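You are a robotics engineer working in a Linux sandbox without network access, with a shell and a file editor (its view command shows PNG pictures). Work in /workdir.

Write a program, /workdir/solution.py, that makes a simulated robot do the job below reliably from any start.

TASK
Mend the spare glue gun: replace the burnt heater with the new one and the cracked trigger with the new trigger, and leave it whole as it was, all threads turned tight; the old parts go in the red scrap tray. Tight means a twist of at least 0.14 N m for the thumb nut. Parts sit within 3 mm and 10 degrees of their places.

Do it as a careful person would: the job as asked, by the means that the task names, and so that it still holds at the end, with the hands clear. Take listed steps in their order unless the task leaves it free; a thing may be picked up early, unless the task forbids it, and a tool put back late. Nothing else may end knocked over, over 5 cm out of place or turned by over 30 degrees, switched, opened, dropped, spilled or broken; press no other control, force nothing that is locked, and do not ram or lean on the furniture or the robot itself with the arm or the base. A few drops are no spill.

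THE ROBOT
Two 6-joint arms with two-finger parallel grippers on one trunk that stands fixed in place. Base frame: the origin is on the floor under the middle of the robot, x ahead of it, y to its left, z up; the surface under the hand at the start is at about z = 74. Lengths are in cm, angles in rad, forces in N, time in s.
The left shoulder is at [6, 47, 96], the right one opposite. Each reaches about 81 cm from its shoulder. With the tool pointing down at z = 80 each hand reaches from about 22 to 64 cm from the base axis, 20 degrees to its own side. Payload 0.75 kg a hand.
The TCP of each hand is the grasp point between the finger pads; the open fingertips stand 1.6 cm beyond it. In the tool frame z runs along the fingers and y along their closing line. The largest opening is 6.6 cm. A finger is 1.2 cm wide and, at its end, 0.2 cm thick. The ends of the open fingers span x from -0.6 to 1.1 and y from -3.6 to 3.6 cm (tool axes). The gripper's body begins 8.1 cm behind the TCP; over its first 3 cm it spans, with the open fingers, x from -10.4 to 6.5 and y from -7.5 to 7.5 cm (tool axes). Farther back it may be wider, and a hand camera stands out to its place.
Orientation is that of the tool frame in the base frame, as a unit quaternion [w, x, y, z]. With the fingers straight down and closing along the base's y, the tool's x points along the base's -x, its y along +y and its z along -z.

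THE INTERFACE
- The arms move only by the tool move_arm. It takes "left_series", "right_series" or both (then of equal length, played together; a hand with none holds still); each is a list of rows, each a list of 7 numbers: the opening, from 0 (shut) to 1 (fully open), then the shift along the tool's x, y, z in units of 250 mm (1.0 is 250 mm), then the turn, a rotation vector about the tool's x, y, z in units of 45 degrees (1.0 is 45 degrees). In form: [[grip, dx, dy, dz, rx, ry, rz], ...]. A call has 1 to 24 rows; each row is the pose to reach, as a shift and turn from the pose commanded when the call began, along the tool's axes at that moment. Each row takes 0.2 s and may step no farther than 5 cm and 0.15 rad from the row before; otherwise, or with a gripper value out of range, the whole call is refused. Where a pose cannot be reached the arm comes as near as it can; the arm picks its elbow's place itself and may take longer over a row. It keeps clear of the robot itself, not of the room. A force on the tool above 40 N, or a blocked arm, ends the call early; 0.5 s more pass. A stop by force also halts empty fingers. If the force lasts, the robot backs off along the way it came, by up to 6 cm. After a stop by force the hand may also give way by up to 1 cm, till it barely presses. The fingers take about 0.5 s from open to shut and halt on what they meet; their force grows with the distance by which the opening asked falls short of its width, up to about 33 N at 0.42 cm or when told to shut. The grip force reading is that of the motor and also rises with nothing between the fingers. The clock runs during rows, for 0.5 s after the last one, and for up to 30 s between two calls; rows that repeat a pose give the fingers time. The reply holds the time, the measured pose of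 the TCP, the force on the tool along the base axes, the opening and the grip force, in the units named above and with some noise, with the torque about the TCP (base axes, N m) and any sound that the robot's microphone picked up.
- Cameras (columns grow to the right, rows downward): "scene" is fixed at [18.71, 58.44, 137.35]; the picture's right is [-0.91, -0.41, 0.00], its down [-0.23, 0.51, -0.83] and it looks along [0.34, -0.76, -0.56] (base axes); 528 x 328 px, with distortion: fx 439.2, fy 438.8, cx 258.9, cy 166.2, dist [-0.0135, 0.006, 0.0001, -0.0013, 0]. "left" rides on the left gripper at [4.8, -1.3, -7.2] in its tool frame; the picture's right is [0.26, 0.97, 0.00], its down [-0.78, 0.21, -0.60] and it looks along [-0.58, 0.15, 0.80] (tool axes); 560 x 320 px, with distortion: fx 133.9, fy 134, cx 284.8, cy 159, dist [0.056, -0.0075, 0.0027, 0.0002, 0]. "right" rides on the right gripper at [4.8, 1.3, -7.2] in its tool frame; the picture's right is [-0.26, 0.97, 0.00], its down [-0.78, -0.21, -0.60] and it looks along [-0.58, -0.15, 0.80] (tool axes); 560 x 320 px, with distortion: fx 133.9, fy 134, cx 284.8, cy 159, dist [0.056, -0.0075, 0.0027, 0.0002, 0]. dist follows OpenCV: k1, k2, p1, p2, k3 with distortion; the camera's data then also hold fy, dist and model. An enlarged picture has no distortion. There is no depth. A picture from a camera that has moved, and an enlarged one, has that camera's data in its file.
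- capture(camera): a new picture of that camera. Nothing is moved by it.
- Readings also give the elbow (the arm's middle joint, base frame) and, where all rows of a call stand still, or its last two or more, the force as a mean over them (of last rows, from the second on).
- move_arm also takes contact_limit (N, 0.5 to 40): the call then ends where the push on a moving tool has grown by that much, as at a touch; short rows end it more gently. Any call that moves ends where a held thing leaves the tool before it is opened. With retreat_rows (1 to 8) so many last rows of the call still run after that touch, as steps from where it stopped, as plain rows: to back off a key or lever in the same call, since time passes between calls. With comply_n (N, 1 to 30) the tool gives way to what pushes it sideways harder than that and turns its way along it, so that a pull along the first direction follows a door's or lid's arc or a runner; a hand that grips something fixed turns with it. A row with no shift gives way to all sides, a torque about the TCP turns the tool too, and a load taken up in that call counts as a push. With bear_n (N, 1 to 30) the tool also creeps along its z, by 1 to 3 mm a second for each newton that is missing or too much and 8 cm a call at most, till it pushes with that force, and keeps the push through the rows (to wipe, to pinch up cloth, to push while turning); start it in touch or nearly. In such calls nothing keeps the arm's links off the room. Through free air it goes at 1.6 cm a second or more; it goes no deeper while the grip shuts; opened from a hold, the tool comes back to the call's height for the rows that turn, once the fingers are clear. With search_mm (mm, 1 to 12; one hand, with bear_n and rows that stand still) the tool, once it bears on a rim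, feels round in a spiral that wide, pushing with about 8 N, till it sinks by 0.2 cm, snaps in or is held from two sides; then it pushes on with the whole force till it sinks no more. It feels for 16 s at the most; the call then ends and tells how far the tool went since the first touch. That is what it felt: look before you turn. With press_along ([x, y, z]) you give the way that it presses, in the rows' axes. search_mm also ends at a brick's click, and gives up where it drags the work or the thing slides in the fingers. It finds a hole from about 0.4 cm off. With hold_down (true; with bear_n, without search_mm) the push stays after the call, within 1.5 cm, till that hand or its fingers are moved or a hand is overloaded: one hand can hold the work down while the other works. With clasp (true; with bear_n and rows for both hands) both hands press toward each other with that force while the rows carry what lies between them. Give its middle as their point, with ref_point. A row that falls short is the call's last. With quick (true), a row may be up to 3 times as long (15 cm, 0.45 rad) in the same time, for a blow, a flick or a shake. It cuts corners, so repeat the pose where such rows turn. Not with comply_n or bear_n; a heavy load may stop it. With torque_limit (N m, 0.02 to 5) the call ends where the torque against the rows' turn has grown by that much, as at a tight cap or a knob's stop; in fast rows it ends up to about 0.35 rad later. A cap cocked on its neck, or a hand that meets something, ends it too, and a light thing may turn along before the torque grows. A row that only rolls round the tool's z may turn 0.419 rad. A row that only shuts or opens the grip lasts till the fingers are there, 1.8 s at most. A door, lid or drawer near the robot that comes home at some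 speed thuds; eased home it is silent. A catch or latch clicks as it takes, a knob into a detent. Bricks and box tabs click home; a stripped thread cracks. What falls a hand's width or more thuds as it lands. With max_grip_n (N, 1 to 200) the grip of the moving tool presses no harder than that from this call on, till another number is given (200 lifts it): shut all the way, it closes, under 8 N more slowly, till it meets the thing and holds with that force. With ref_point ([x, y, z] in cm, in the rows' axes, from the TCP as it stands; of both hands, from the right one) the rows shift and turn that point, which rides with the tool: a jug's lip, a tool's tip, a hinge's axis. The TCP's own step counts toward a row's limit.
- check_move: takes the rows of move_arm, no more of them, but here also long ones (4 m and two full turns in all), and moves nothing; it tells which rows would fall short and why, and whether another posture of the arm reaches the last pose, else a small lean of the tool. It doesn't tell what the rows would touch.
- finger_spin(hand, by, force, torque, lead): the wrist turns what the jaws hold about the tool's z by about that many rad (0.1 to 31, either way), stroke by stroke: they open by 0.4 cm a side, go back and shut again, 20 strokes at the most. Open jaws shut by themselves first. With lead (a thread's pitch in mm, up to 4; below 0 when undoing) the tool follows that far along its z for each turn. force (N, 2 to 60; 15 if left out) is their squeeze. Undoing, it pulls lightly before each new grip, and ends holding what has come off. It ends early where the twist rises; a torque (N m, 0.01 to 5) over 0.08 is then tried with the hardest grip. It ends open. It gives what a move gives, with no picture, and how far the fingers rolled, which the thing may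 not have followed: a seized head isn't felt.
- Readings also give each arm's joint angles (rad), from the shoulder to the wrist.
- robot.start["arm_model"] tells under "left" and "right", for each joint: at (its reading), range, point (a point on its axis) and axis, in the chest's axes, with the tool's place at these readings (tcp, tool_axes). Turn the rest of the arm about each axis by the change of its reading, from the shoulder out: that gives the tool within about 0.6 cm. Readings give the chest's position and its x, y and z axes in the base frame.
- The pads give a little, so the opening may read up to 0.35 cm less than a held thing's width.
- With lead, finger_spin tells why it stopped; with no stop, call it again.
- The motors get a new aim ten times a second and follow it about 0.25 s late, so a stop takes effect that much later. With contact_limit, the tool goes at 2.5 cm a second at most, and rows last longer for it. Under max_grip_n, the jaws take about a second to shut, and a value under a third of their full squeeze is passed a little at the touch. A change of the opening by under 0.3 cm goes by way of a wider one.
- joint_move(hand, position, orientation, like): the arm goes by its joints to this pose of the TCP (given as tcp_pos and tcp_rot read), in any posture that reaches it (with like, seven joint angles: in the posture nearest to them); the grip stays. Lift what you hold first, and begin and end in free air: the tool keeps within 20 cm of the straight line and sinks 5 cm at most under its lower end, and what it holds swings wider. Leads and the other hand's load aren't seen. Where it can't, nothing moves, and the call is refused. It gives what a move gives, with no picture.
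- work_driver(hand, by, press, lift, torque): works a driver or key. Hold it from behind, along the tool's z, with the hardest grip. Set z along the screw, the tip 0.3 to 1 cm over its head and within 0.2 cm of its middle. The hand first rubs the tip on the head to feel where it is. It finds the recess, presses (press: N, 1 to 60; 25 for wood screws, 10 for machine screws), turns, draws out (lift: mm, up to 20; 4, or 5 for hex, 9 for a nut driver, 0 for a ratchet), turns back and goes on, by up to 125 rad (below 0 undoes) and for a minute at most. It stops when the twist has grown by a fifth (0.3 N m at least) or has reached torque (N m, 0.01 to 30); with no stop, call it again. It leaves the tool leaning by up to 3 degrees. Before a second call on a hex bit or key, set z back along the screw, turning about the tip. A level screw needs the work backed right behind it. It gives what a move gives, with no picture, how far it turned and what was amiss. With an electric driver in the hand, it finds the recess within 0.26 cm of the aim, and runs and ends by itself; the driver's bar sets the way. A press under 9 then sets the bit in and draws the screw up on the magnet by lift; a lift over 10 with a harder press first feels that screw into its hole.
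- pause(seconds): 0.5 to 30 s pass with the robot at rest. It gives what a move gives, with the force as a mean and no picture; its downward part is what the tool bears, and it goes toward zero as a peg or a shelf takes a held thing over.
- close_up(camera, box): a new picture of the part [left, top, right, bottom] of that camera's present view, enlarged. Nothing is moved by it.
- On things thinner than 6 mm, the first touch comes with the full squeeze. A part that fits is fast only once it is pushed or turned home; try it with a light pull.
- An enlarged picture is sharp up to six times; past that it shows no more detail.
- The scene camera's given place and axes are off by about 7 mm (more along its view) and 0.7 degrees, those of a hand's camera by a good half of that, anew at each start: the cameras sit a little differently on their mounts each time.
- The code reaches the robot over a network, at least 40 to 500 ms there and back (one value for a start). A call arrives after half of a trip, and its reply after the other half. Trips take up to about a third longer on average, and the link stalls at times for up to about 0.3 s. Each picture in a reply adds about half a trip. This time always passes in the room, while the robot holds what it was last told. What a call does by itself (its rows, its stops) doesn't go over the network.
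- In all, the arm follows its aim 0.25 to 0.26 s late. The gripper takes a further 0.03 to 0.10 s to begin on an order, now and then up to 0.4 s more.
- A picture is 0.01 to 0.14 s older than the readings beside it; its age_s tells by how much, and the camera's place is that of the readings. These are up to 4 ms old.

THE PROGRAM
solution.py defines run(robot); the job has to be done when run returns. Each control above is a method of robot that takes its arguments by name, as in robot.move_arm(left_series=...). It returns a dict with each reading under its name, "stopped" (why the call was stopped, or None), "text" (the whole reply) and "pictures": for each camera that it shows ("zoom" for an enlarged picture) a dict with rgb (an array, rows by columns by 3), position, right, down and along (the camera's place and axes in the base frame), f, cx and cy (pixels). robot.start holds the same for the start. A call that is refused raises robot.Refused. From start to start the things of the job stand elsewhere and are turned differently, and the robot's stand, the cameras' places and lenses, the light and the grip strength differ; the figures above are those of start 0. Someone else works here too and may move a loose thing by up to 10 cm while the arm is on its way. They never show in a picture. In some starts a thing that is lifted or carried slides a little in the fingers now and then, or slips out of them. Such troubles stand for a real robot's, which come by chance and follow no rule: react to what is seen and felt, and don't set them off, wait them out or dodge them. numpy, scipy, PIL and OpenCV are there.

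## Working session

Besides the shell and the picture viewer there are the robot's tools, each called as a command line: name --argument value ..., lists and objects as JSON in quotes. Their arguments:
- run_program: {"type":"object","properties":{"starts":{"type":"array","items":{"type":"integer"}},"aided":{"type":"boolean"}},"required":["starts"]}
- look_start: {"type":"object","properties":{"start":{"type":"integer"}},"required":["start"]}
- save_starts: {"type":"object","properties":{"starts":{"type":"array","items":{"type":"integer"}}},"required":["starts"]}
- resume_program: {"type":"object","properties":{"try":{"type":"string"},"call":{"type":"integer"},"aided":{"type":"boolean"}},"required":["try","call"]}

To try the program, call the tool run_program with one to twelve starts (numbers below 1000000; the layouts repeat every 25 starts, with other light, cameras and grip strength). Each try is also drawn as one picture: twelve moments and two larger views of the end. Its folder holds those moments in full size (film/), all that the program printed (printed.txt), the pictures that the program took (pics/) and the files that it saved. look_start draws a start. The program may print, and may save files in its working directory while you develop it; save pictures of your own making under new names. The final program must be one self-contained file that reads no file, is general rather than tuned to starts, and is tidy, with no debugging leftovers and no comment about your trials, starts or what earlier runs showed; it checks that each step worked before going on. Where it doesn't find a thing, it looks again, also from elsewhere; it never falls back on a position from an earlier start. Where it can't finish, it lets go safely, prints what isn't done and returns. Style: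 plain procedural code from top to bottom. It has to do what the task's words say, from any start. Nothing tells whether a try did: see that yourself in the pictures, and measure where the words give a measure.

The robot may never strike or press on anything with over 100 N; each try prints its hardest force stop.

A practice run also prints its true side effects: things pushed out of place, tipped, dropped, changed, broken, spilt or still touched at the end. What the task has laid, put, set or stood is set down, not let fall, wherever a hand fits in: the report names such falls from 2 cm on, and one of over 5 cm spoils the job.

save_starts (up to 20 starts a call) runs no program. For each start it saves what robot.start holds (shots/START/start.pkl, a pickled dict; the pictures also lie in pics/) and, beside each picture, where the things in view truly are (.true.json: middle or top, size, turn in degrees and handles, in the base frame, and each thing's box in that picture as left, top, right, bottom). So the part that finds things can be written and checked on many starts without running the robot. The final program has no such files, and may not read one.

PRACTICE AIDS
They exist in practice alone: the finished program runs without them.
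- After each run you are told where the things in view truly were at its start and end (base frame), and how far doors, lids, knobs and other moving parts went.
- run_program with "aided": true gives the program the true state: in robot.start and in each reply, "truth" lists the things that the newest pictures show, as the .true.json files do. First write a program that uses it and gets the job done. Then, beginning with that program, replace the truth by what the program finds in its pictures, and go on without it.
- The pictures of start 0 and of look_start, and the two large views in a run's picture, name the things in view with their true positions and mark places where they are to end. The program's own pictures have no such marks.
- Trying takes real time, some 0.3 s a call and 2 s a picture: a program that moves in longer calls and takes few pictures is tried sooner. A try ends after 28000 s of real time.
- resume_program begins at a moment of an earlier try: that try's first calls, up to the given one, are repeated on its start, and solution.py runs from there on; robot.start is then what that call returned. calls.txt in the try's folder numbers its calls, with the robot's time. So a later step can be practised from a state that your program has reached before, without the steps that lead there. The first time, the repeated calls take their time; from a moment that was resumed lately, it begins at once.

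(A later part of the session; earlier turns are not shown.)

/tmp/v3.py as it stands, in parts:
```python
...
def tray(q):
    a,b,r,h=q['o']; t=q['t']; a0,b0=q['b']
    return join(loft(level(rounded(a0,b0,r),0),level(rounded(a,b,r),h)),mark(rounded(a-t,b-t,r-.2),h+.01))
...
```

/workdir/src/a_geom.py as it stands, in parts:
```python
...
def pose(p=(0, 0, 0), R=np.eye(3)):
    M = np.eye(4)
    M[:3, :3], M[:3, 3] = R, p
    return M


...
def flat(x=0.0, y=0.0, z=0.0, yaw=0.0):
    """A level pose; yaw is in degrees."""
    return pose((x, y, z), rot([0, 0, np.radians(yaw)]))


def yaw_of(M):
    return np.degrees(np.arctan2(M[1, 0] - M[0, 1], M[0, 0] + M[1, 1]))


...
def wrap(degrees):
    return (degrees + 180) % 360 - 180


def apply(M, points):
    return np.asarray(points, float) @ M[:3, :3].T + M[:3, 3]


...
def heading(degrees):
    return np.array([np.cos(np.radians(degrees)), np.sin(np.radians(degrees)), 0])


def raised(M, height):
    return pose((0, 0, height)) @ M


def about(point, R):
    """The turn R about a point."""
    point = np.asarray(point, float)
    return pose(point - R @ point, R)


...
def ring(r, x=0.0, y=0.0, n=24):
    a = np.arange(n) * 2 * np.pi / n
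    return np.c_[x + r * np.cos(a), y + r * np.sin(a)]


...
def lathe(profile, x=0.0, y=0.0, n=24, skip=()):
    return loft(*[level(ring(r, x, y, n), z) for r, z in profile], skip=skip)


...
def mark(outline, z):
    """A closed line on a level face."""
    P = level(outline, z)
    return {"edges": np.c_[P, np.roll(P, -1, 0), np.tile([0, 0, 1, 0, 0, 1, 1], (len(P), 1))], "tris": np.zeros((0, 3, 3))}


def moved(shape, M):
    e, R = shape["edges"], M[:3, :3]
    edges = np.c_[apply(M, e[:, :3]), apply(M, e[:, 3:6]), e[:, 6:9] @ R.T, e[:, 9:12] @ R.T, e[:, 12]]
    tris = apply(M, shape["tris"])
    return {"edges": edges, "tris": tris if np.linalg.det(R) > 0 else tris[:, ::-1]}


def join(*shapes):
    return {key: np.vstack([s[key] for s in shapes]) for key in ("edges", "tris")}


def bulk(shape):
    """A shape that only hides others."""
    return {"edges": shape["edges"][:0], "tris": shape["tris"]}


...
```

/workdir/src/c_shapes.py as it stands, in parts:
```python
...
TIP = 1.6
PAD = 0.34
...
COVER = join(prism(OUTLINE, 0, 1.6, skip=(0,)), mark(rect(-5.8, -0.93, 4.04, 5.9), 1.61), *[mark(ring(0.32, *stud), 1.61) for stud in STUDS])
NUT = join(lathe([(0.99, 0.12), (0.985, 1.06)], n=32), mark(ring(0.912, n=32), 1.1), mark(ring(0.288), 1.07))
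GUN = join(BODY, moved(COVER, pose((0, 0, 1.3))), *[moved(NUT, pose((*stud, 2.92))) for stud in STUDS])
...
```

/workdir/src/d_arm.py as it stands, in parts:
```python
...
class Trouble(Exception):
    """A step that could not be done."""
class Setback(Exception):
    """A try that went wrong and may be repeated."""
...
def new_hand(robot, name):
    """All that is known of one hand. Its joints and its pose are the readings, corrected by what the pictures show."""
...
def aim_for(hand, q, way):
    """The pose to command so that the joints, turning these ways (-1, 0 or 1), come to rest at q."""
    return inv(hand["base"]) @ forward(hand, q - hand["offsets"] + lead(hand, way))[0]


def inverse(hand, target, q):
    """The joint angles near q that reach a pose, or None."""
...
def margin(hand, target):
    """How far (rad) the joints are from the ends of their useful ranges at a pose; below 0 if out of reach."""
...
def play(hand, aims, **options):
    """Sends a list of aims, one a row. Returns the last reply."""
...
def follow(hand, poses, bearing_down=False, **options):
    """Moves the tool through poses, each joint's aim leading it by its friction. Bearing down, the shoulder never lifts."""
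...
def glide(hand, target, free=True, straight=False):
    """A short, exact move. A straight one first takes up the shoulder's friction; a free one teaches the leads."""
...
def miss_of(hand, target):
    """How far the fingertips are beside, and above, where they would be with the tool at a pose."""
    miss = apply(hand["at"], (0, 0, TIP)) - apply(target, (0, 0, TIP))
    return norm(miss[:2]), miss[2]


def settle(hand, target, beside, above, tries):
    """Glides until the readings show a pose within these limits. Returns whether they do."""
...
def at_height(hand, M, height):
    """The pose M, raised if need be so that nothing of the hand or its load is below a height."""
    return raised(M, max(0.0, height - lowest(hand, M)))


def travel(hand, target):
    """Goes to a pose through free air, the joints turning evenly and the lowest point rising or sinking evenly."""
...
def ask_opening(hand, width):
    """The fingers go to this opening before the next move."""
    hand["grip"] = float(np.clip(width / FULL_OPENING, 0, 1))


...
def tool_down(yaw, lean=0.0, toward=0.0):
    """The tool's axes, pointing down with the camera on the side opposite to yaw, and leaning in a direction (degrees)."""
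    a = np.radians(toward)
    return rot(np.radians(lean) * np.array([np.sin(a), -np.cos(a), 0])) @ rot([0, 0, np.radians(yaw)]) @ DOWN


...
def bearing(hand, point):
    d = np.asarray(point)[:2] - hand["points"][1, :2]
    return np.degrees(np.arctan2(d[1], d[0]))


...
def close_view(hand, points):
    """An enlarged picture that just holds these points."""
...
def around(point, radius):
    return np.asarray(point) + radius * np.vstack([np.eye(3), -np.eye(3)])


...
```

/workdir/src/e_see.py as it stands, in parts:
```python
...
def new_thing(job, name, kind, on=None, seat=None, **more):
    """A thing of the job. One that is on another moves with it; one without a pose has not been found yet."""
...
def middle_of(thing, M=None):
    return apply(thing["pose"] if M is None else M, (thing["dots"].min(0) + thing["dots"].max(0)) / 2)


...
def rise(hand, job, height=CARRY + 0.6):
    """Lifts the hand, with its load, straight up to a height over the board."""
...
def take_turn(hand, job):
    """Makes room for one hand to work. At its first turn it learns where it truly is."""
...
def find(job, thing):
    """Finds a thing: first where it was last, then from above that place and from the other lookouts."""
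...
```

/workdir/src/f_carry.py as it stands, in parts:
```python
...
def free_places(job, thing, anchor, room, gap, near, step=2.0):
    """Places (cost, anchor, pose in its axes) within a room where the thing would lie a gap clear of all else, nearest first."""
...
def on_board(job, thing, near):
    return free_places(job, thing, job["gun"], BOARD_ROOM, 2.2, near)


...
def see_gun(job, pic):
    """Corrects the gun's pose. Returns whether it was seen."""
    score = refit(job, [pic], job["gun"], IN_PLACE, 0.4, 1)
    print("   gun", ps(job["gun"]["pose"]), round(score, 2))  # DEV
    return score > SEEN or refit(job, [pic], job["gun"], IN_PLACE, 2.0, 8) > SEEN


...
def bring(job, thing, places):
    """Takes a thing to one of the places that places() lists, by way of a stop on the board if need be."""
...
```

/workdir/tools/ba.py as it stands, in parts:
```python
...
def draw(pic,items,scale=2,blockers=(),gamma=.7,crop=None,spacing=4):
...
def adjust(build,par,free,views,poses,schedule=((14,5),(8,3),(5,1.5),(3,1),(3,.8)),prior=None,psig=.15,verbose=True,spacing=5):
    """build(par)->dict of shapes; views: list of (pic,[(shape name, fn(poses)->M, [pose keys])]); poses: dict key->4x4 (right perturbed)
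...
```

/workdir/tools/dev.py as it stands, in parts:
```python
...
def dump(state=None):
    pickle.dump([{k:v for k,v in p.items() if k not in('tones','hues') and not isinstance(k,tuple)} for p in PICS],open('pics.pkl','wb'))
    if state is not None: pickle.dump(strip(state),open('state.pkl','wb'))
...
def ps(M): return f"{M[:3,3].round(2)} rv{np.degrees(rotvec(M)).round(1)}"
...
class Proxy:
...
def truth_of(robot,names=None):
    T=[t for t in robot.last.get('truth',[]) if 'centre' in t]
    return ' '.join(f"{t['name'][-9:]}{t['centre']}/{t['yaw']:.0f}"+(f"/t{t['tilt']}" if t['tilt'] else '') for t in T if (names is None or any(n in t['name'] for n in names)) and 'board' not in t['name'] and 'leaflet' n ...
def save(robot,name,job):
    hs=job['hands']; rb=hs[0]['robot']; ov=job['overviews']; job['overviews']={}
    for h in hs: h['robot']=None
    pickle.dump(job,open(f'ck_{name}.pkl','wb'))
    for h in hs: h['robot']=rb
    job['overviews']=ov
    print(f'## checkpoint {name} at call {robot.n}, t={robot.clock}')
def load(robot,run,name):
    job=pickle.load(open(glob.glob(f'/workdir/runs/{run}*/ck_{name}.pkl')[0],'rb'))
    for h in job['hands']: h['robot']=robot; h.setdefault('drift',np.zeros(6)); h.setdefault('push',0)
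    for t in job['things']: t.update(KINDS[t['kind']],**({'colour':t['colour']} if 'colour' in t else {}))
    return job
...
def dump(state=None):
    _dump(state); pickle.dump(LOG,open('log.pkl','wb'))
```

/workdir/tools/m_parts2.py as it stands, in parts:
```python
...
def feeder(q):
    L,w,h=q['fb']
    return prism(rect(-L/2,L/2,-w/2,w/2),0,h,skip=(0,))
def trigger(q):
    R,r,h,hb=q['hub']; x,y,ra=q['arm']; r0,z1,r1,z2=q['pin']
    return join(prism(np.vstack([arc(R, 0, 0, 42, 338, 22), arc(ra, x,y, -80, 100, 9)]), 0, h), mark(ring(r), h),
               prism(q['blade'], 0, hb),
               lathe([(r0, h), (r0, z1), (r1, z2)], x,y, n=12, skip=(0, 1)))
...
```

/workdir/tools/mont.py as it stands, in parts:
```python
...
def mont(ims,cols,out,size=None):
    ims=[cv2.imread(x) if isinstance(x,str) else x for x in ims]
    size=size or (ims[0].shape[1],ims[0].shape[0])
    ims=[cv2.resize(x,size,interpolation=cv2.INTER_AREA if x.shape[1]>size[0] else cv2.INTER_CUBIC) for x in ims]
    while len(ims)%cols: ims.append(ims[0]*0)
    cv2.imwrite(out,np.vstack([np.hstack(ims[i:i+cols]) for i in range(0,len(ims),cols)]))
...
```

```bash
cd /workdir && cat > src/g_nuts.py <<'E'
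# ---------------------------------------------------------------- thumb nuts

PITCH = 0.08
# A far nut is turned with the tool leaning out to it. Leans, and how far the hand then turns to either side (degrees).
STROKES = ((0, 150), (10, 75), (15, 70), (20, 65), (25, 60), (30, 55), (30, 45), (32, 35))


def nut_grip(hand, nut, turn, lean):
    """The tool's pose on a nut, turned so far from the arm's own heading. An upright tool has its axis on the nut's."""
    foot = nut["pose"][:3, 3]
    yaw = bearing(hand, foot) + turn
    return pose(foot + (0, 0, 0.38 + 0.2 * np.sin(np.radians(lean))), tool_down(yaw, lean, yaw)) @ pose((-0.5 if lean else 0, 0, -TIP))


def turn_of(hand, nut, lean):
    """How far the tool is turned from the arm's own heading."""
    return wrap(yaw_of(hand["at"] @ inv(nut_grip(hand, nut, 0, lean))))


def stroke_for(job, nut):
    """The hand that turns a nut best, its lean, and its turn to either side."""
    for lean, sweep in STROKES:
        for hand in sorted(job["hands"], key=lambda hand: hand["resting"]):
            if all(margin(hand, nut_grip(hand, nut, turn, lean)) > 0 for turn in (-sweep, 0, sweep)):
                return hand, lean, sweep
    raise Trouble("no hand can turn the %s" % nut["name"])


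def see_nut(hand, job, nut):
    """Looks at a nut on its stud. Returns its height in the gun."""
    gun = job["gun"]
    pic = close_view(hand, around(nut["pose"][:3, 3], 4.5))
    if not see_gun(job, pic):
        raise Setback("the gun doesn't show under the %s" % nut["name"])
    height = (inv(gun["pose"]) @ nut["pose"])[2, 3]
    M, score = fit([pic], NUT, gun["pose"] @ flat(*nut["stud"], height), (0.02, 0.02, 0.3, 0.1, 0.1, 0.1), reach=14)
    print("   nut", (inv(gun["pose"]) @ M)[:3, 3].round(3), round(score, 2))  # DEV
    if score < 0.35:
        nut["lost"] = True
        raise Setback("the %s isn't on its stud" % nut["name"])
    height = (inv(gun["pose"]) @ M)[2, 3]
    nut["pose"] = gun["pose"] @ flat(*nut["stud"], height)
    return height


def come_to_nut(hand, job, nut, lean):
    """Puts the open fingers round a nut on its stud."""
    take_turn(hand, job)
    ask_opening(hand, nut["width"] + SPARE)
    if miss_of(hand, nut_grip(hand, nut, 0, lean))[0] > 1.5:
        rise(hand, job, 5.4)
        travel(hand, at_height(hand, nut_grip(hand, nut, 0, lean), job["floor"] + 6.5))
    turn = turn_of(hand, nut, lean)
    glide(hand, raised(nut_grip(hand, nut, turn, lean), 2.0))
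    see_nut(hand, job, nut)
    settle(hand, raised(nut_grip(hand, nut, turn, lean), 1.4), 0.2, 0.35, 3)
    glide(hand, nut_grip(hand, nut, turn, lean), straight=True)


def turn_to(hand, nut, turn, lean, lift=0.0, step=None, **options):
    """Turns the tool about a nut's axis to a heading, and raises it or lets it bear down by a little."""
    angle = turn - turn_of(hand, nut, lean)
    count = int(abs(angle) / (step or (7.9 if lean else 23.2))) + 1
    shares = np.arange(1, count + 1) / count
    if lean:
        arc = [raised(about(nut["pose"][:3, 3], rot([0, 0, np.radians(angle * s)])) @ hand["at"], lift * min(1, 4 * s)) for s in shares]
        return follow(hand, arc, bearing_down=lift <= 0, **options)
    aim = hand["aim"]
    if lift < 0:
        hand["way"] = np.where(np.arange(6) == 1, 1, hand["way"])
        aim = aim_for(hand, inverse(hand, raised(hand["at"], lift), hand["joints"]), hand["way"])
    return play(hand, [aim] * (lift < 0) + [aim @ flat(yaw=-angle * s) for s in shares], **options)


def regrip(hand, job, nut, turn, lean):
    """Opens the fingers, turns them to a heading and centres them on the nut. Returns the nut's height."""
    ask_opening(hand, nut["width"] + SPARE)
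    turn_to(hand, nut, turn, lean, 0.1)
    height = see_nut(hand, job, nut)
    grip = nut_grip(hand, nut, turn, lean)
    if not settle(hand, grip, 0.2, 0.2, 0) and not settle(hand, grip, 0.13, 0.2, 3) and not settle(hand, grip, 0.35, 0.35, 2):
        raise Setback("the fingers don't get round the %s" % nut["name"])
    ask_opening(hand, 0)
    return height
E
cat > src/h_job.py <<'E'
# ---------------------------------------------------------------- the job

BENCH, BOARD = 74.0, 1.2


def new_job(robot):
    job = {"hands": [new_hand(robot, "left"), new_hand(robot, "right")], "things": [], "overviews": {}, "blocked": [],
           "floor": BENCH + BOARD, "squeeze": 15}
    job["gun"] = new_thing(job, "glue gun", "body")
    return job


def seats_for(job, thing, seat):
    return [(0, job["gun"], seat @ flat(yaw=turn)) for turn in thing["turns"]]


def park(job, thing):
    near = apply(job["gun"]["pose"], (-4, -12, 0) if thing["kind"] == "cover" else (10, 2, 0))
    bring(job, thing, lambda: on_board(job, thing, near))


def scrap(job, thing, tray):
    def places():
        if tray["lost"]:
            find(job, tray)
        inside = free_places(job, thing, tray, TRAY_ROOM, 0.7, thing["pose"][:3, 3], 0.7)
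        return sorted([(cost * 0.2 - 0.6 * norm(middle_of(thing, seat)[:2]), anchor, seat) for cost, anchor, seat in inside], key=lambda place: place[0])

    bring(job, thing, places)


def link_seat(job, trigger, feeder):
    """The link's pose in the gun, with its eyes on the pins of the trigger and the feeder as they stand."""
    a, b = apply(inv(job["gun"]["pose"]), [apply(trigger["pose"], (*TRIGGER_PIN, 1.8)), apply(feeder["pose"], (0, 0, 1.8))])
    return flat(*(a + b)[:2] / 2, SEATS["link"][2, 3], np.degrees(np.arctan2(*(b - a)[1::-1])))
E
cat > solution.py <<'E'
exec(open('/workdir/tools/dev.py').read())
def run(robot):
    robot=Proxy(robot)
    job=new_job(robot); gun=job['gun']; L,R=job['hands']
    def tr(k):
        T=[t for t in robot.last.get('truth',[]) if t['name']=='thumb nut']
        return [ {a:b for a,b in t.items() if a not in('name','size','box','foot_top_z')} for t in T]
    def probe(hand,nut,lean,t0,t1,step,force,**o):
        h=regrip(hand,job,nut,t0,lean); print('PROBE',nut['name'],t0,t1,force,'h',round(h,3),o,truth_of(robot,['nut']))
        r=play(hand,[],max_grip_n=force); out=[]
        for t in np.arange(t0,t1,step)+step:
            r=turn_to(hand,nut,t,lean,step=abs(step)/2-.01,**o)
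            n=hand['name']; m=np.array(r[n+'_moment'])
            out.append(f"{turn_of(hand,nut,lean):.0f}:{-m@hand['at'][:3,2]:.2f}/{m[2]:.2f}/{hand['opening']:.2f}/{r[n+'_gripper_force']:.0f}"+('STOP' if r['stopped'] else ''))
            if r['stopped']: break
        print('  ',*out)
    try:
        find(job,gun)
        cover=new_thing(job,'cover','cover',gun)
        nuts=[new_thing(job,'nut'+'AB'[k],'nut',gun,flat(*s,NUT_TIGHT),stud=s) for k,s in enumerate(STUDS)]
        take_turn(R,job); save(robot,'trued',job)
        for nut in nuts[::-1]:
            hand,lean,sweep=stroke_for(job,nut); print(nut['name'],hand['name'],lean,sweep)
            come_to_nut(hand,job,nut,lean)
            probe(hand,nut,lean,-40,50,10,20)
            probe(hand,nut,lean,55,-55,-11,10)
            probe(hand,nut,lean,30,-20,-10,15)
            probe(hand,nut,lean,-40,20,15,20)
            probe(hand,nut,lean,50,-50,-100/1,20,torque_limit=0.18)
            regrip(hand,job,nut,0,lean); print(tr(0)); save(robot,nut['name'],job)
        probe(hand,nut,lean,30,-20,-10,22)
        probe(hand,nut,lean,30,-20,-10,200)
        regrip(hand,job,nut,0,lean); print(tr(0))
        ask_opening(hand,4); rise(hand,job,8)
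    except (Trouble,Setback) as e: print('TROUBLE',e)
    finally: dump()
E
sed -i 's/r=turn_to(hand,nut,t,lean,step=abs(step)\/2-.01,\*\*o)/r=turn_to(hand,nut,t,lean,step=min(abs(step)\/2+.5,4 if o else 9),**o)/' solution.py
```

```text
(no output)
```

run_program --starts '[0]' --aided true

```text
start 0: the program ran to its end; ended at 197 s after 159 calls; force stops 0; side effects: none; picture: runs/024_start0/film.png
truly, at the start (base frame, cm): new heater middle [50.4, -33.0, 76.2], turned -21.0 degrees; new trigger middle [32.3, -2.1, 76.2], turned 169.0 degrees; glue gun cover middle [43.2, -0.7, 77.3], turned -90.0 degrees; thumb nut middle [49.4, -1.5, 78.7], turned -90.0 degrees; thumb nut middle [38.8, -6.2, 78.7], turned -90.0 degrees; burnt heater middle [48.2, 4.4, 76.5], turned -90.0 degrees; cracked trigger middle [43.2, -1.6, 76.4], turned -90.0 degrees; red scrap tray top [43.3, -18.9, 75.6], turned 75.0 degrees; beige project board middle [40.5, 0.0, 75.0], turned -90.0 degrees; glue gun body middle [43.2, -0.8, 77.1], turned -90.0 degrees; red scrap tray middle [43.3, -18.9, 76.4], turned -105.0 degrees; glue gun leaflet middle [70.0, 6.9, 87.3], turned -85.0 degrees
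truly, at the end (base frame, cm): new heater middle [50.4, -33.0, 76.2], turned -21.0 degrees; new trigger middle [32.3, -2.1, 76.2], turned 169.0 degrees; glue gun cover middle [43.3, -0.7, 77.3], turned -91.0 degrees; thumb nut middle [49.4, -1.6, 78.7], turned -128.0 degrees; thumb nut middle [38.7, -6.1, 78.7], turned -108.0 degrees; burnt heater middle [48.3, 4.4, 76.5], turned -91.0 degrees; cracked trigger middle [43.2, -1.6, 76.4], turned -92.0 degrees; red scrap tray top [43.3, -18.9, 75.6], turned 75.0 degrees; glue gun body middle [43.3, -0.7, 77.1], turned -91.0 degrees; beige project board middle [40.5, 0.0, 75.0], turned -90.0 degrees; red scrap tray middle [43.3, -18.9, 76.4], turned -105.0 degrees; glue gun leaflet middle [70.0, 6.9, 87.3], turned -85.0 degrees
thumb nut[49.4, -1.6, 78.7]/-91 thumb nut[38.7, -6.1, 78.7]/-109
   -30:0.06/0.02/1.84/17 -20:-0.02/-0.07/1.82/19 -10:-0.04/-0.07/1.82/19 -0:0.03/0.02/1.82/18 10:-0.04/-0.07/1.82/19 20:-0.01/-0.03/1.82/18 31:0.03/-0.04/1.82/18 40:0.02/-0.05/1.82/19 50:0.00/-0.06/1.82/19
   gun [43.6  -1.07 75.83] rv[  0.    0.1 -89.3] 0.9
   nut [0.742 6.148 2.987] 0.65
PROBE nutA 55 -55 10 h 2.987 {} thumb nut[49.4, -1.3, 78.7]/-15 thumb nut[38.9, -6.1, 78.7]/-107
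   44:0.05/0.09/1.83/8 33:0.00/0.05/1.83/8 22:0.05/0.04/1.83/8 11:0.06/0.10/1.83/8 0:-0.04/-0.02/1.83/8 -11:-0.04/0.02/1.83/8 -22:0.05/0.11/1.83/8 -33:0.08/0.09/1.84/8 -44:0.11/0.16/1.87/10 -55:0.04/0.05/1.91/10
   gun [43.63 -1.13 75.79] rv[  0.1   0.1 -90.8] 0.95
   nut [0.737 6.154 2.992] 0.62
PROBE nutA 30 -20 15 h 2.992 {} thumb nut[49.4, -1.6, 78.7]/-108 thumb nut[38.7, -6.1, 78.7]/-108
   20:0.01/0.05/1.90/13 9:-0.09/-0.04/1.84/14 1:0.08/0.11/1.84/14 -9:0.10/0.17/1.86/16 -20:0.07/0.13/1.90/18
   gun [43.65 -1.12 75.75] rv[ -0.    0.1 -91.5] 0.88
   nut [0.773 6.149 3.011] 0.59
PROBE nutA -40 20 20 h 3.011 {} thumb nut[49.4, -1.6, 78.7]/-112 thumb nut[38.7, -6.1, 78.7]/-108
   -26:-0.10/-0.14/1.83/19 -10:0.03/-0.02/1.83/19 5:0.02/0.02/1.80/19 20:-0.01/-0.05/1.80/19
   gun [43.59 -1.09 75.82] rv[  0.    0.1 -89.7] 0.93
   nut [0.745 6.158 2.991] 0.63
PROBE nutA 50 -50 20 h 2.991 {'torque_limit': 0.18} thumb nut[49.4, -1.4, 78.7]/-49 thumb nut[38.8, -6.1, 78.7]/-107
   -49:0.15/0.17/1.77/18
   gun [43.65 -1.15 75.76] rv[  0.    0.1 -91.3] 0.81
   nut [0.754 6.149 2.976] 0.57
[{'centre': [49.4, -1.6, 78.7], 'yaw': -113.0, 'tilt': 0}, {'centre': [38.7, -6.1, 78.7], 'yaw': -108.0, 'tilt': 0}]
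## checkpoint nutA at call 137, t=170.1
   gun [43.6  -1.15 75.82] rv[  0.    0.1 -91. ] 0.92
   nut [0.743 6.164 2.982] 0.59
PROBE nutA 30 -20 22 h 2.982 {} thumb nut[49.4, -1.6, 78.7]/-113 thumb nut[38.7, -6.1, 78.7]/-108
   20:0.07/0.11/1.90/20 10:-0.09/-0.04/1.88/19 -0:0.04/0.10/1.80/19 -9:0.14/0.21/1.80/20 -19:0.08/0.19/1.90/22
   gun [43.62 -1.12 75.78] rv[  0.    0.1 -90.9] 0.93
   nut [0.747 6.157 2.982] 0.59
PROBE nutA 30 -20 200 h 2.982 {} thumb nut[49.4, -1.6, 78.7]/-118 thumb nut[38.7, -6.1, 78.7]/-108
   22:0.23/0.27/1.85/33 11:0.11/0.18/1.88/33 -0:-0.04/0.01/1.84/32 -10:0.01/0.09/1.78/34 -19:0.19/0.32/1.77/33
   gun [43.64 -1.16 75.76] rv[ -0.1   0.1 -91.3] 0.81
   nut [0.76  6.149 2.98 ] 0.61
[{'centre': [49.4, -1.6, 78.7], 'yaw': -128.0, 'tilt': 0}, {'centre': [38.7, -6.1, 78.7], 'yaw': -108.0, 'tilt': 0}]
```

```bash
cd /workdir && head -48 runs/024_start0/printed.txt | cut -c1-330; awk '{s+=$4; r+=$6} END {print s, r}' runs/024_start0/times.txt
```

```text
   inspect glue gun [43.11 -0.41 74.69] rv[ -0.7   1.5 -91.3] 1 0.81
   trued [43.57 -1.21 75.71] rv[ -0.   -0.  -90.4] 0.031 6
## checkpoint trued at call 20, t=31.0
nutB right 0 150
   gun [43.61 -1.16 75.71] rv[ -0.    0.1 -90.5] 0.73
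   nut [ 5.451 -4.434  3.002] 0.58
   gun [43.61 -1.17 75.72] rv[ -0.    0.1 -90.3] 0.7
   nut [ 5.457 -4.457  3.064] 0.59
PROBE nutB -40 50 20 h 3.064 {} thumb nut[49.4, -1.5, 78.7]/-90 thumb nut[38.8, -6.2, 78.7]/-90
   -30:-0.07/-0.07/1.80/19 -20:-0.02/-0.02/1.80/19 -10:-0.06/-0.06/1.80/20 0:-0.04/-0.04/1.80/20 10:-0.01/-0.01/1.80/19 20:-0.04/-0.04/1.80/19 30:-0.02/-0.02/1.80/19 40:-0.03/-0.03/1.80/20 50:-0.01/-0.01/1.80/19
   gun [43.63 -1.04 75.7 ] rv[  0.1   0.1 -90.1] 0.69
   nut [ 5.439 -4.448  3.048] 0.66
PROBE nutB 55 -55 10 h 3.048 {} thumb nut[49.4, -1.3, 78.7]/-89 thumb nut[38.9, -6.1, 78.7]/-10
   44:0.06/0.06/1.84/10 33:0.03/0.03/1.84/10 22:-0.02/-0.02/1.84/10 11:0.02/0.02/1.84/10 -0:0.01/0.01/1.84/10 -11:0.04/0.04/1.84/10 -22:0.06/0.06/1.84/10 -33:0.14/0.14/1.84/10 -43:0.16/0.16/1.87/11 -56:0.09/0.09/1.90/10
   gun [43.66 -1.11 75.71] rv[  0.2   0.2 -91.2] 0.68
   nut [ 5.442 -4.444  3.025] 0.62
PROBE nutB 30 -20 15 h 3.025 {} thumb nut[49.4, -1.5, 78.7]/-91 thumb nut[38.8, -6.1, 78.7]/-100
   21:0.04/0.04/1.93/12 9:-0.04/-0.04/1.81/14 1:0.19/0.19/1.81/14 -10:0.16/0.16/1.84/15 -19:0.23/0.23/1.89/16
   gun [43.65 -1.15 75.73] rv[  0.1   0.2 -91.2] 0.72
   nut [ 5.45  -4.46   3.063] 0.61
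PROBE nutB -40 20 20 h 3.063 {} thumb nut[49.4, -1.6, 78.7]/-91 thumb nut[38.7, -6.1, 78.7]/-110
   -26:-0.11/-0.11/1.81/18 -10:-0.04/-0.04/1.81/18 5:-0.03/-0.03/1.81/18 20:-0.02/-0.02/1.79/17
   gun [43.63 -1.05 75.69] rv[  0.2   0.2 -89.8] 0.71
   nut [ 5.439 -4.452  3.03 ] 0.62
PROBE nutB 50 -50 20 h 3.03 {'torque_limit': 0.18} thumb nut[49.4, -1.3, 78.7]/-89 thumb nut[38.9, -6.1, 78.7]/-46
   -48:0.24/0.24/1.80/19
   gun [43.62 -1.13 75.7 ] rv[  0.2   0.2 -91.3] 0.73
   nut [ 5.444 -4.446  3.059] 0.57
[{'centre': [49.4, -1.6, 78.7], 'yaw': -91.0, 'tilt': 0}, {'centre': [38.7, -6.1, 78.7], 'yaw': -109.0, 'tilt': 0}]
## checkpoint nutB at call 80, t=97.3
nutA right 25 60
   gun [43.62 -1.15 75.76] rv[  0.1   0.2 -91.2] 0.82
   nut [0.749 6.148 2.983] 0.6
   gun [43.65 -1.14 75.74] rv[  0.    0.1 -91.5] 0.88
   nut [0.768 6.147 3.007] 0.61
PROBE nutA -40 50 20 h 3.007 {} thumb nut[49.4, -1.6, 78.7]/-91 thumb nut[38.7, -6.1, 78.7]/-109
   -30:0.06/0.02/1.84/17 -20:-0.02/-0.07/1.82/19 -10:-0.04/-0.07/1.82/19 -0:0.03/0.02/1.82/18 10:-0.04/-0.07/1.82/19 20:-0.01/-0.03/1.82/18 31:0.03/-0.04/1.82/18 40:0.02/-0.05/1.82/19 50:0.00/-0.06/1.82/19
   gun [43.6  -1.07 75.83] rv[  0.    0.1 -89.3] 0.9
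   nut [0.742 6.148 2.987] 0.65
PROBE nutA 55 -55 10 h 2.987 {} thumb nut[49.4, -1.3, 78.7]/-15 thumb nut[38.9, -6.1, 78.7]/-107
   44:0.05/0.09/1.83/8 33:0.00/0.05/1.83/8 22:0.05/0.04/1.83/8 11:0.06/0.10/1.83/8 0:-0.04/-0.02/1.83/8 -11:-0.04/0.02/1.83/8 -22:0.05/0.11/1.83/8 -33:0.08/0.09/1.84/8 -44:0.11/0.16/1.87/10 -55:0.04/0.05/1.91/10
   gun [43.63 -1.13 75.79] rv[  0.1   0.1 -90.8] 0.95
   nut [0.737 6.154 2.992] 0.62
PROBE nutA 30 -20 15 h 2.992 {} thumb nut[49.4, -1.6, 78.7]/-108 thumb nut[38.7, -6.1, 78.7]/-108
   20:0.01/0.05/1.90/13 9:-0.09/-0.04/1.84/14 1:0.08/0.11/1.84/14 -9:0.10/0.17/1.86/16 -20:0.07/0.13/1.90/18
   gun [43.65 -1.12 75.75] rv[ -0.    0.1 -91.5] 0.88
   nut [0.773 6.149 3.011] 0.59
PROBE nutA -40 20 20 h 3.011 {} thumb nut[49.4, -1.6, 78.7]/-112 thumb nut[38.7, -6.1, 78.7]/-108
197.4 515.8
```

```bash
cd /workdir && cat > /tmp/v.py <<'E'
exec(open('/workdir/tools/dev.py').read())
P=pickle.load(open('/workdir/runs/024_start0/pics.pkl','rb')); J=pickle.load(open('/workdir/runs/024_start0/ck_nutB.pkl','rb'))
R=J['hands'][1]; print(ps(R['mount']),np.degrees(R['offsets']))
for k,p in enumerate(P[:12]): print(k,ps(inv(p['tool'])@p['pose']),ps(p['tool']),p['opening'])
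G=J['gun']['pose']; ims=[]
for k in (3,10,11,12,17,18):
    p=P[k]; pair=join(*[moved(FINGER, pose((0, s * p["opening"] / 2, 0), np.diag([1, s, 1.0]))) for s in (1, -1)])
    M,s=fit([p],join(BODY,COVER and moved(COVER,SEATS['cover'])),G,IN_PLACE,.4,1)
    V=inv(p['pose'])
    ims.append(draw(p,[(pair,V@p['tool']),(join(BODY,moved(COVER,SEATS['cover'])),V@M)]+[(NUT,V@M@flat(*s,2.92)) for s in STUDS],1))
mont(ims,3,'/workdir/view/a.png')
E
python3 /tmp/v.py
```

```text
[ 4.92  1.44 -7.92] rv[-25.9 -33.6 101. ] [-0.    -0.25  -0.325 -1.451  0.717 -1.078]
0 [ 4.76  1.26 -7.25] rv[-25.6 -33.3 100.8] [43.44 -2.5  93.96] rv[-73.3 157.2   4.5] 6.62
1 [ 4.76  1.26 -7.25] rv[-25.6 -33.3 100.8] [46.17 -1.34 91.06] rv[-27.6 167.2  12.3] 6.62
2 [ 4.76  1.26 -7.25] rv[-25.6 -33.3 100.8] [44.13  1.23 91.05] rv[-108.9  126.     3.5] 6.62
3 [ 4.76  1.26 -7.25] rv[-25.6 -33.3 100.8] [40.66 -3.91 89.58] rv[-77.8 161.4   0.9] 6.62
4 [ 4.89  1.41 -7.95] rv[-25.8 -33.4 101. ] [40.66 -3.91 89.58] rv[-77.8 161.4   0.9] 6.62
5 [ 4.89  1.41 -7.95] rv[-25.8 -33.4 101. ] [40.51 -3.98 89.07] rv[-179.2   13.8   -0.4] 6.62
6 [ 4.89  1.41 -7.95] rv[-25.8 -33.4 101. ] [42.89 -0.63 85.93] rv[-123.2  100.4    0.5] 6.62
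7 [ 4.89  1.41 -7.95] rv[-25.8 -33.4 101. ] [43.28 -0.74 85.73] rv[ -1.  165.3  23.3] 6.62
8 [ 4.89  1.41 -7.95] rv[-25.8 -33.4 101. ] [40.46 -3.77 89.55] rv[101.5 148.6   1.3] 6.62
9 [ 4.89  1.41 -7.95] rv[-25.8 -33.4 101. ] [40.6  -3.61 84.64] rv[-77.8 160.9   0.7] 6.62
10 [ 4.92  1.44 -7.92] rv[-25.9 -33.6 101. ] [39.13 -6.6  82.66] rv[-76.8 162.5   0.2] 3.29
11 [ 4.92  1.44 -7.92] rv[-25.9 -33.6 101. ] [39.09 -6.67 80.41] rv[  17.2 -179.     0.1] 3.29
```

View /workdir/view/a.png

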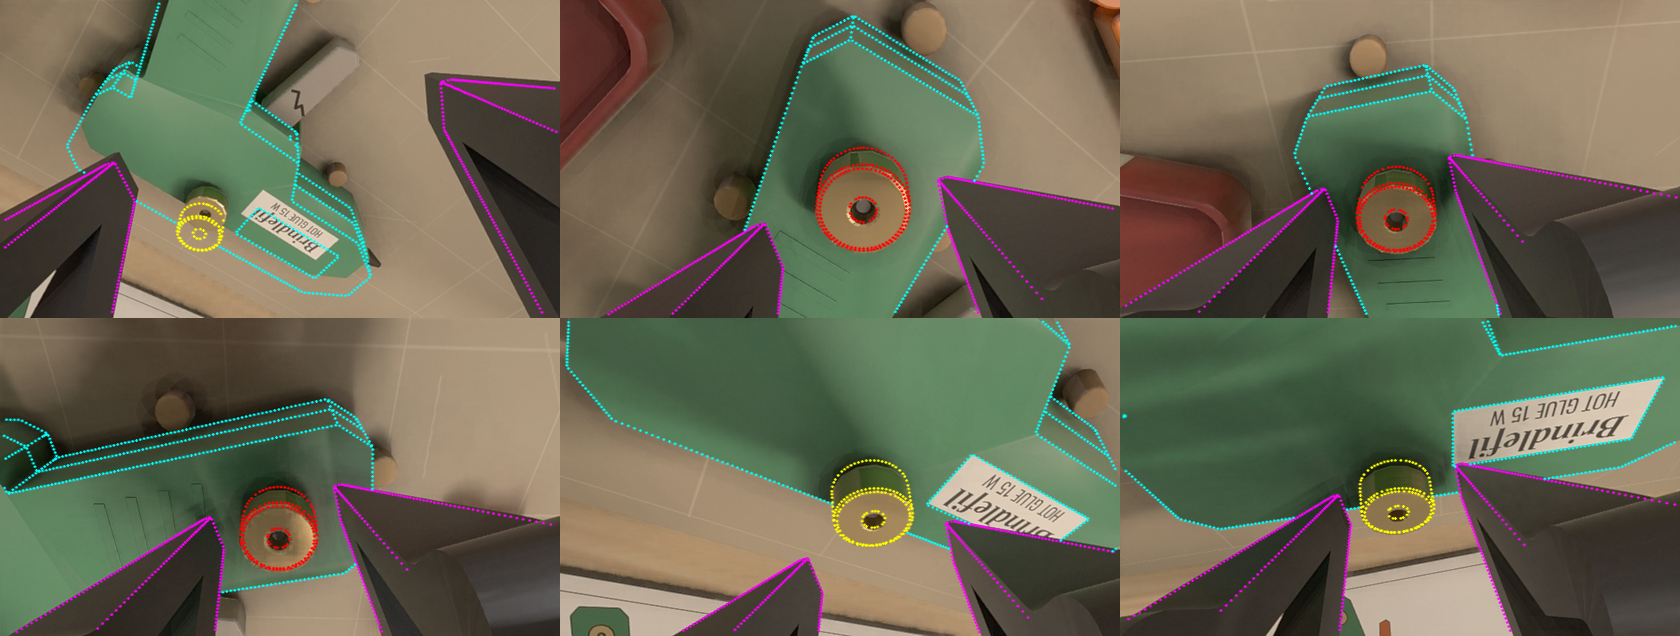

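```bash
cd /workdir && cat > /tmp/n2.py <<'E'
exec(open("/workdir/tools/m_parts2.py").read().rsplit("if __name__",1)[0])
P=pickle.load(open('/workdir/runs/024_start0/pics.pkl','rb')); J=pickle.load(open('/workdir/runs/024_start0/ck_nutB.pkl','rb'))
P23=pickle.load(open('/workdir/runs/023_start0/pics.pkl','rb'))
G=J['gun']['pose']; SH=join(BODY,moved(COVER,SEATS['cover']))
def nut(q):
    Rb,zb,R,h=q['n']; r0,z0,r1,z1=q['hole']
    return join(lathe([(Rb,zb),(R,h)],n=32),mark(ring(r0),z0),mark(ring(r1,n=32),z1))
par=dict(n=[.985,.12,.98,1.13],hole=[.288,1.16,.91,1.19])
build=lambda q:dict(n=nut(q))
views=[];poses={};prior={}
for k in range(4,len(P)):
    p=P[k]; M,s=fit([p],SH,G,(.5,.5,.5,1,1,1),1,2,others=[(NUT,G@flat(*s,2.92)) for s in STUDS])
    key=('c',k); poses[key]=inv(M)@p['pose']; prior[key]=(poses[key].copy(),[.1,.1,.1,.003,.003,.003])
    its=[(SH,(lambda Q,key=key:inv(Q[key])),[key])]+[('n',(lambda Q,key=key,s=s:inv(Q[key])@flat(*s,2.92)),[key]) for s in STUDS]+[({'edges':np.zeros((0,13)),'tris':p['fingers']},lambda Q:np.eye(4),None)]
    views.append((p,its))
for k in range(32,44):
    p=P23[k]; held=p['opening']<2.5
    g=p['tool']@pose((PAD,0,TIP+.35),DOWN); g=flat(*g[:2,3],g[2,3] if held else 75.0)
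    M,s=fit([p],NUT,g,(.5,.5,.2,.2,.2,1),.8,0)
    poses[k]=M; prior[k]=(flat(*M[:2,3],g[2,3],yaw_of(M)),[1,1,.3,.01,.01,.1])
    views.append((p,[('n',(lambda Q,k=k,p=p:inv(p['pose'])@Q[k]),[k]),({'edges':np.zeros((0,13)),'tris':p['fingers']},lambda Q:np.eye(4),None)]))
par,poses=adjust(build,par,list(par),views,poses,prior=prior,schedule=((6,2),(5,1.5),(3,1),(3,1)),psig=.05)
for k in range(32,44): print(k,ps(inv(prior[k][0])@poses[k]))
N=nut(par)
for k in range(10,len(P)):
    p=P[k]; s=STUDS[int(k<17)]; M,sc=fit([p],SH,G,IN_PLACE,.4,1,others=[(N,G@flat(*s,2.92))])
    a,sa=fit([p],N,M@flat(*s,2.92),(0.02, 0.02, 0.3, 0.1, 0.1, 0.1), reach=14); b,sb=fit([p],N,M@flat(*s,2.92),(0.2, 0.2, 0.01, 0.1, 0.1, 0.1), reach=14)
    print(k,round(sc,2),(inv(M)@a)[2,3].round(3),round(sa,2),(inv(M@flat(*s,2.92))@b)[:3,3],round(sb,2))
E
python3 /tmp/n2.py
```

```text
reach 6 n 10982 vote 0.86 rms 0.75
reach 5 n 11085 vote 0.83 rms 0.66
reach 3 n 11082 vote 0.76 rms 0.53
reach 3 n 11051 vote 0.76 rms 0.53
  n=[1.004, 0.288, 0.98, 1.137], #sd 0.006
  hole=[0.281, 1.133, 0.944, 1.2], #sd 0.004
32 [-0.    0.    0.05] rv[ 0.1  0.6 -2. ]
33 [ 0.09 -0.04  0.23] rv[-0.6 -1.6  1.2]
34 [ 0.05 -0.03  0.01] rv[-0.4 -0.9  0.5]
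35 [-0.07 -0.01 -0.33] rv[-0.7 -1.3  0.2]
36 [ 0.07 -0.03  0.07] rv[-0.6 -0.7  0.1]
37 [ 0.04 -0.02  0.02] rv[-0.1 -0.8  0.7]
38 [-0.07  0.01 -0.36] rv[-0.3 -1.2  1.4]
39 [ 0.06 -0.03  0.11] rv[-0.2 -1.1  0.6]
40 [ 0.03 -0.03 -0.02] rv[-0.  -0.8  0.7]
41 [-0.07 -0.   -0.31] rv[-0.6 -1.4  0.7]
42 [ 0.05 -0.02 -0.13] rv[ 0.2 -0.8 -1. ]
43 [ 0.03 -0.02 -0.04] rv[-0.1 -0.8  1.8]
10 0.74 2.972 0.66 [-0.009  0.009  0.003] 0.63
11 0.7 2.994 0.71 [0.009 0.021 0.004] 0.66
12 0.7 2.96 0.78 [-0.025  0.016  0.001] 0.76
13 0.69 2.941 0.74 [-0.011  0.026 -0.   ] 0.75
14 0.72 2.989 0.75 [0.005 0.018 0.004] 0.7
15 0.71 2.931 0.75 [-0.01   0.012 -0.   ] 0.76
16 0.73 2.977 0.71 [-0.014  0.01   0.005] 0.67
17 0.82 2.895 0.67 [ 0.003 -0.008 -0.003] 0.66
18 0.87 2.92 0.71 [ 0.021  0.009 -0.002] 0.71
19 0.87 2.905 0.71 [ 0.012 -0.015 -0.001] 0.7
20 0.93 2.905 0.69 [ 0.003  0.007 -0.003] 0.68
21 0.87 2.923 0.69 [ 0.025  0.018 -0.002] 0.71
22 0.91 2.903 0.72 [ 0.018  0.011 -0.001] 0.7
23 0.81 2.885 0.66 [ 0.015 -0.023 -0.003] 0.64
24 0.91 2.896 0.66 [ 0.018  0.013 -0.003] 0.65
25 0.91 2.891 0.66 [ 0.023  0.004 -0.003] 0.65
26 0.79 2.891 0.69 [ 0.022 -0.022 -0.002] 0.68
```

```bash
cd /workdir && python3 - <<'E'
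s=open('src/c_shapes.py').read()
s=s.replace('NUT = join(lathe([(0.99, 0.12), (0.985, 1.06)], n=32), mark(ring(0.912, n=32), 1.1), mark(ring(0.288), 1.07))','NUT = join(lathe([(0.99, 0.23), (0.978, 1.14)], n=32), mark(ring(0.906, n=32), 1.18), mark(ring(0.285), 1.15),\n           bulk(lathe([(0.5, 0), (0.5, 0.23)], n=8)))')
open('src/c_shapes.py','w').write(s)
s=open('/tmp/n2.py').read()
a=s.index("par=dict(n="); b=s.index("N=nut(par)")
s=s[:a]+'''
for k in range(32,44):
    p=P23[k]; held=p['opening']<2.5
    g=p['tool']@pose((PAD,0,TIP+.35),DOWN); g=flat(*g[:2,3],g[2,3] if held else 74.95)
    a,sa=fit([p],NUT,g,(.5,.5,.3,.3,.3,3) if held else LYING,.8,4); c,sc=fit([p],NUT,a,ANYHOW,reach=16); print(k,ps(inv(g)@a),round(sa,2),'|',ps(inv(a)@c),round(sc,2))
N=NUT'''+s[b+10:]
open('/tmp/n3.py','w').write(s)
E
python3 /tmp/n3.py
```

```text
32 [0.01 0.03 0.05] rv[-0.2 -0.   0.4] 0.5 | [-0.06 -0.    0.16] rv[-0.8  0.   1.1] 0.51
33 [-0.1   0.04  0.15] rv[ 0.  -0.3  0.2] 0.64 | [0.02 0.01 0.01] rv[ 0.4 -0.9 -0.4] 0.66
34 [-0.03 -0.36  0.02] rv[-0.1  0.1 -1.2] 0.69 | [-0.01 -0.02  0.01] rv[-1.2  0.9 -0.7] 0.71
35 [0.01 0.01 0.03] rv[-0.1  0.1  0.2] 0.63 | [-0.01 -0.03  0.01] rv[-1.4  0.7  0.1] 0.66
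36 [-0.15  0.04  0.01] rv[ 0.  -0.  -0.7] 0.69 | [ 0.  0. -0.] rv[ 0.1 -0.1 -0.8] 0.69
37 [-0.13 -0.19  0.03] rv[-0.1  0.1  0. ] 0.68 | [-0.01 -0.02  0.01] rv[-1.1  0.8 -0.3] 0.7
38 [ 0.05 -0.03  0.01] rv[-0.1  0.1 -0.3] 0.62 | [-0.01 -0.03  0.01] rv[-1.5  0.9  0.2] 0.66
39 [0.08 0.03 0.06] rv[ 0.1 -0.1  0. ] 0.64 | [ 0.    0.02 -0.02] rv[ 1.  -0.7 -0.2] 0.67
40 [0.04 0.06 0.01] rv[-0.1  0.1 -1. ] 0.65 | [-0.01 -0.02  0.02] rv[-1.2  1.   0.8] 0.67
41 [-0.09 -0.01  0.05] rv[-0.1  0.1 -0.4] 0.64 | [-0.01 -0.03  0.02] rv[-1.4  0.9 -0. ] 0.67
42 [-0.17  0.02 -0.17] rv[ 0.2 -0.   0.4] 0.65 | [-0.    0.02 -0.02] rv[ 1.1 -0.4 -2.3] 0.68
43 [-0.18  0.02 -0.  ] rv[-0.1  0.1  0.7] 0.67 | [-0.01 -0.02  0.  ] rv[-1.1  1.   0. ] 0.69
10 0.74 2.956 0.59 [-0.004  0.016  0.001] 0.58
11 0.7 3.002 0.59 [0.008 0.015 0.003] 0.52
12 0.7 2.992 0.68 [-0.038  0.002  0.001] 0.69
13 0.69 2.947 0.65 [-0.017  0.033 -0.002] 0.68
14 0.72 2.997 0.59 [0.003 0.014 0.003] 0.55
15 0.71 2.962 0.66 [-0.028 -0.     0.   ] 0.64
16 0.73 2.985 0.58 [-0.019  0.019  0.002] 0.56
17 0.82 2.912 0.61 [-0.004 -0.004 -0.001] 0.61
18 0.87 2.933 0.61 [0.021 0.016 0.   ] 0.62
19 0.87 2.913 0.74 [-0.009 -0.023 -0.003] 0.75
20 0.93 2.916 0.7 [-0.014  0.01  -0.004] 0.7
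21 0.87 2.94 0.61 [ 0.029  0.038 -0.001] 0.63
22 0.91 2.913 0.7 [-0.004  0.002 -0.002] 0.7
23 0.81 2.916 0.58 [-0.017  0.028 -0.004] 0.6
24 0.91 2.909 0.65 [-0.003  0.016 -0.004] 0.65
25 0.91 2.904 0.65 [ 0.005  0.017 -0.004] 0.64
26 0.79 2.907 0.58 [ 0.024 -0.018  0.002] 0.59
```

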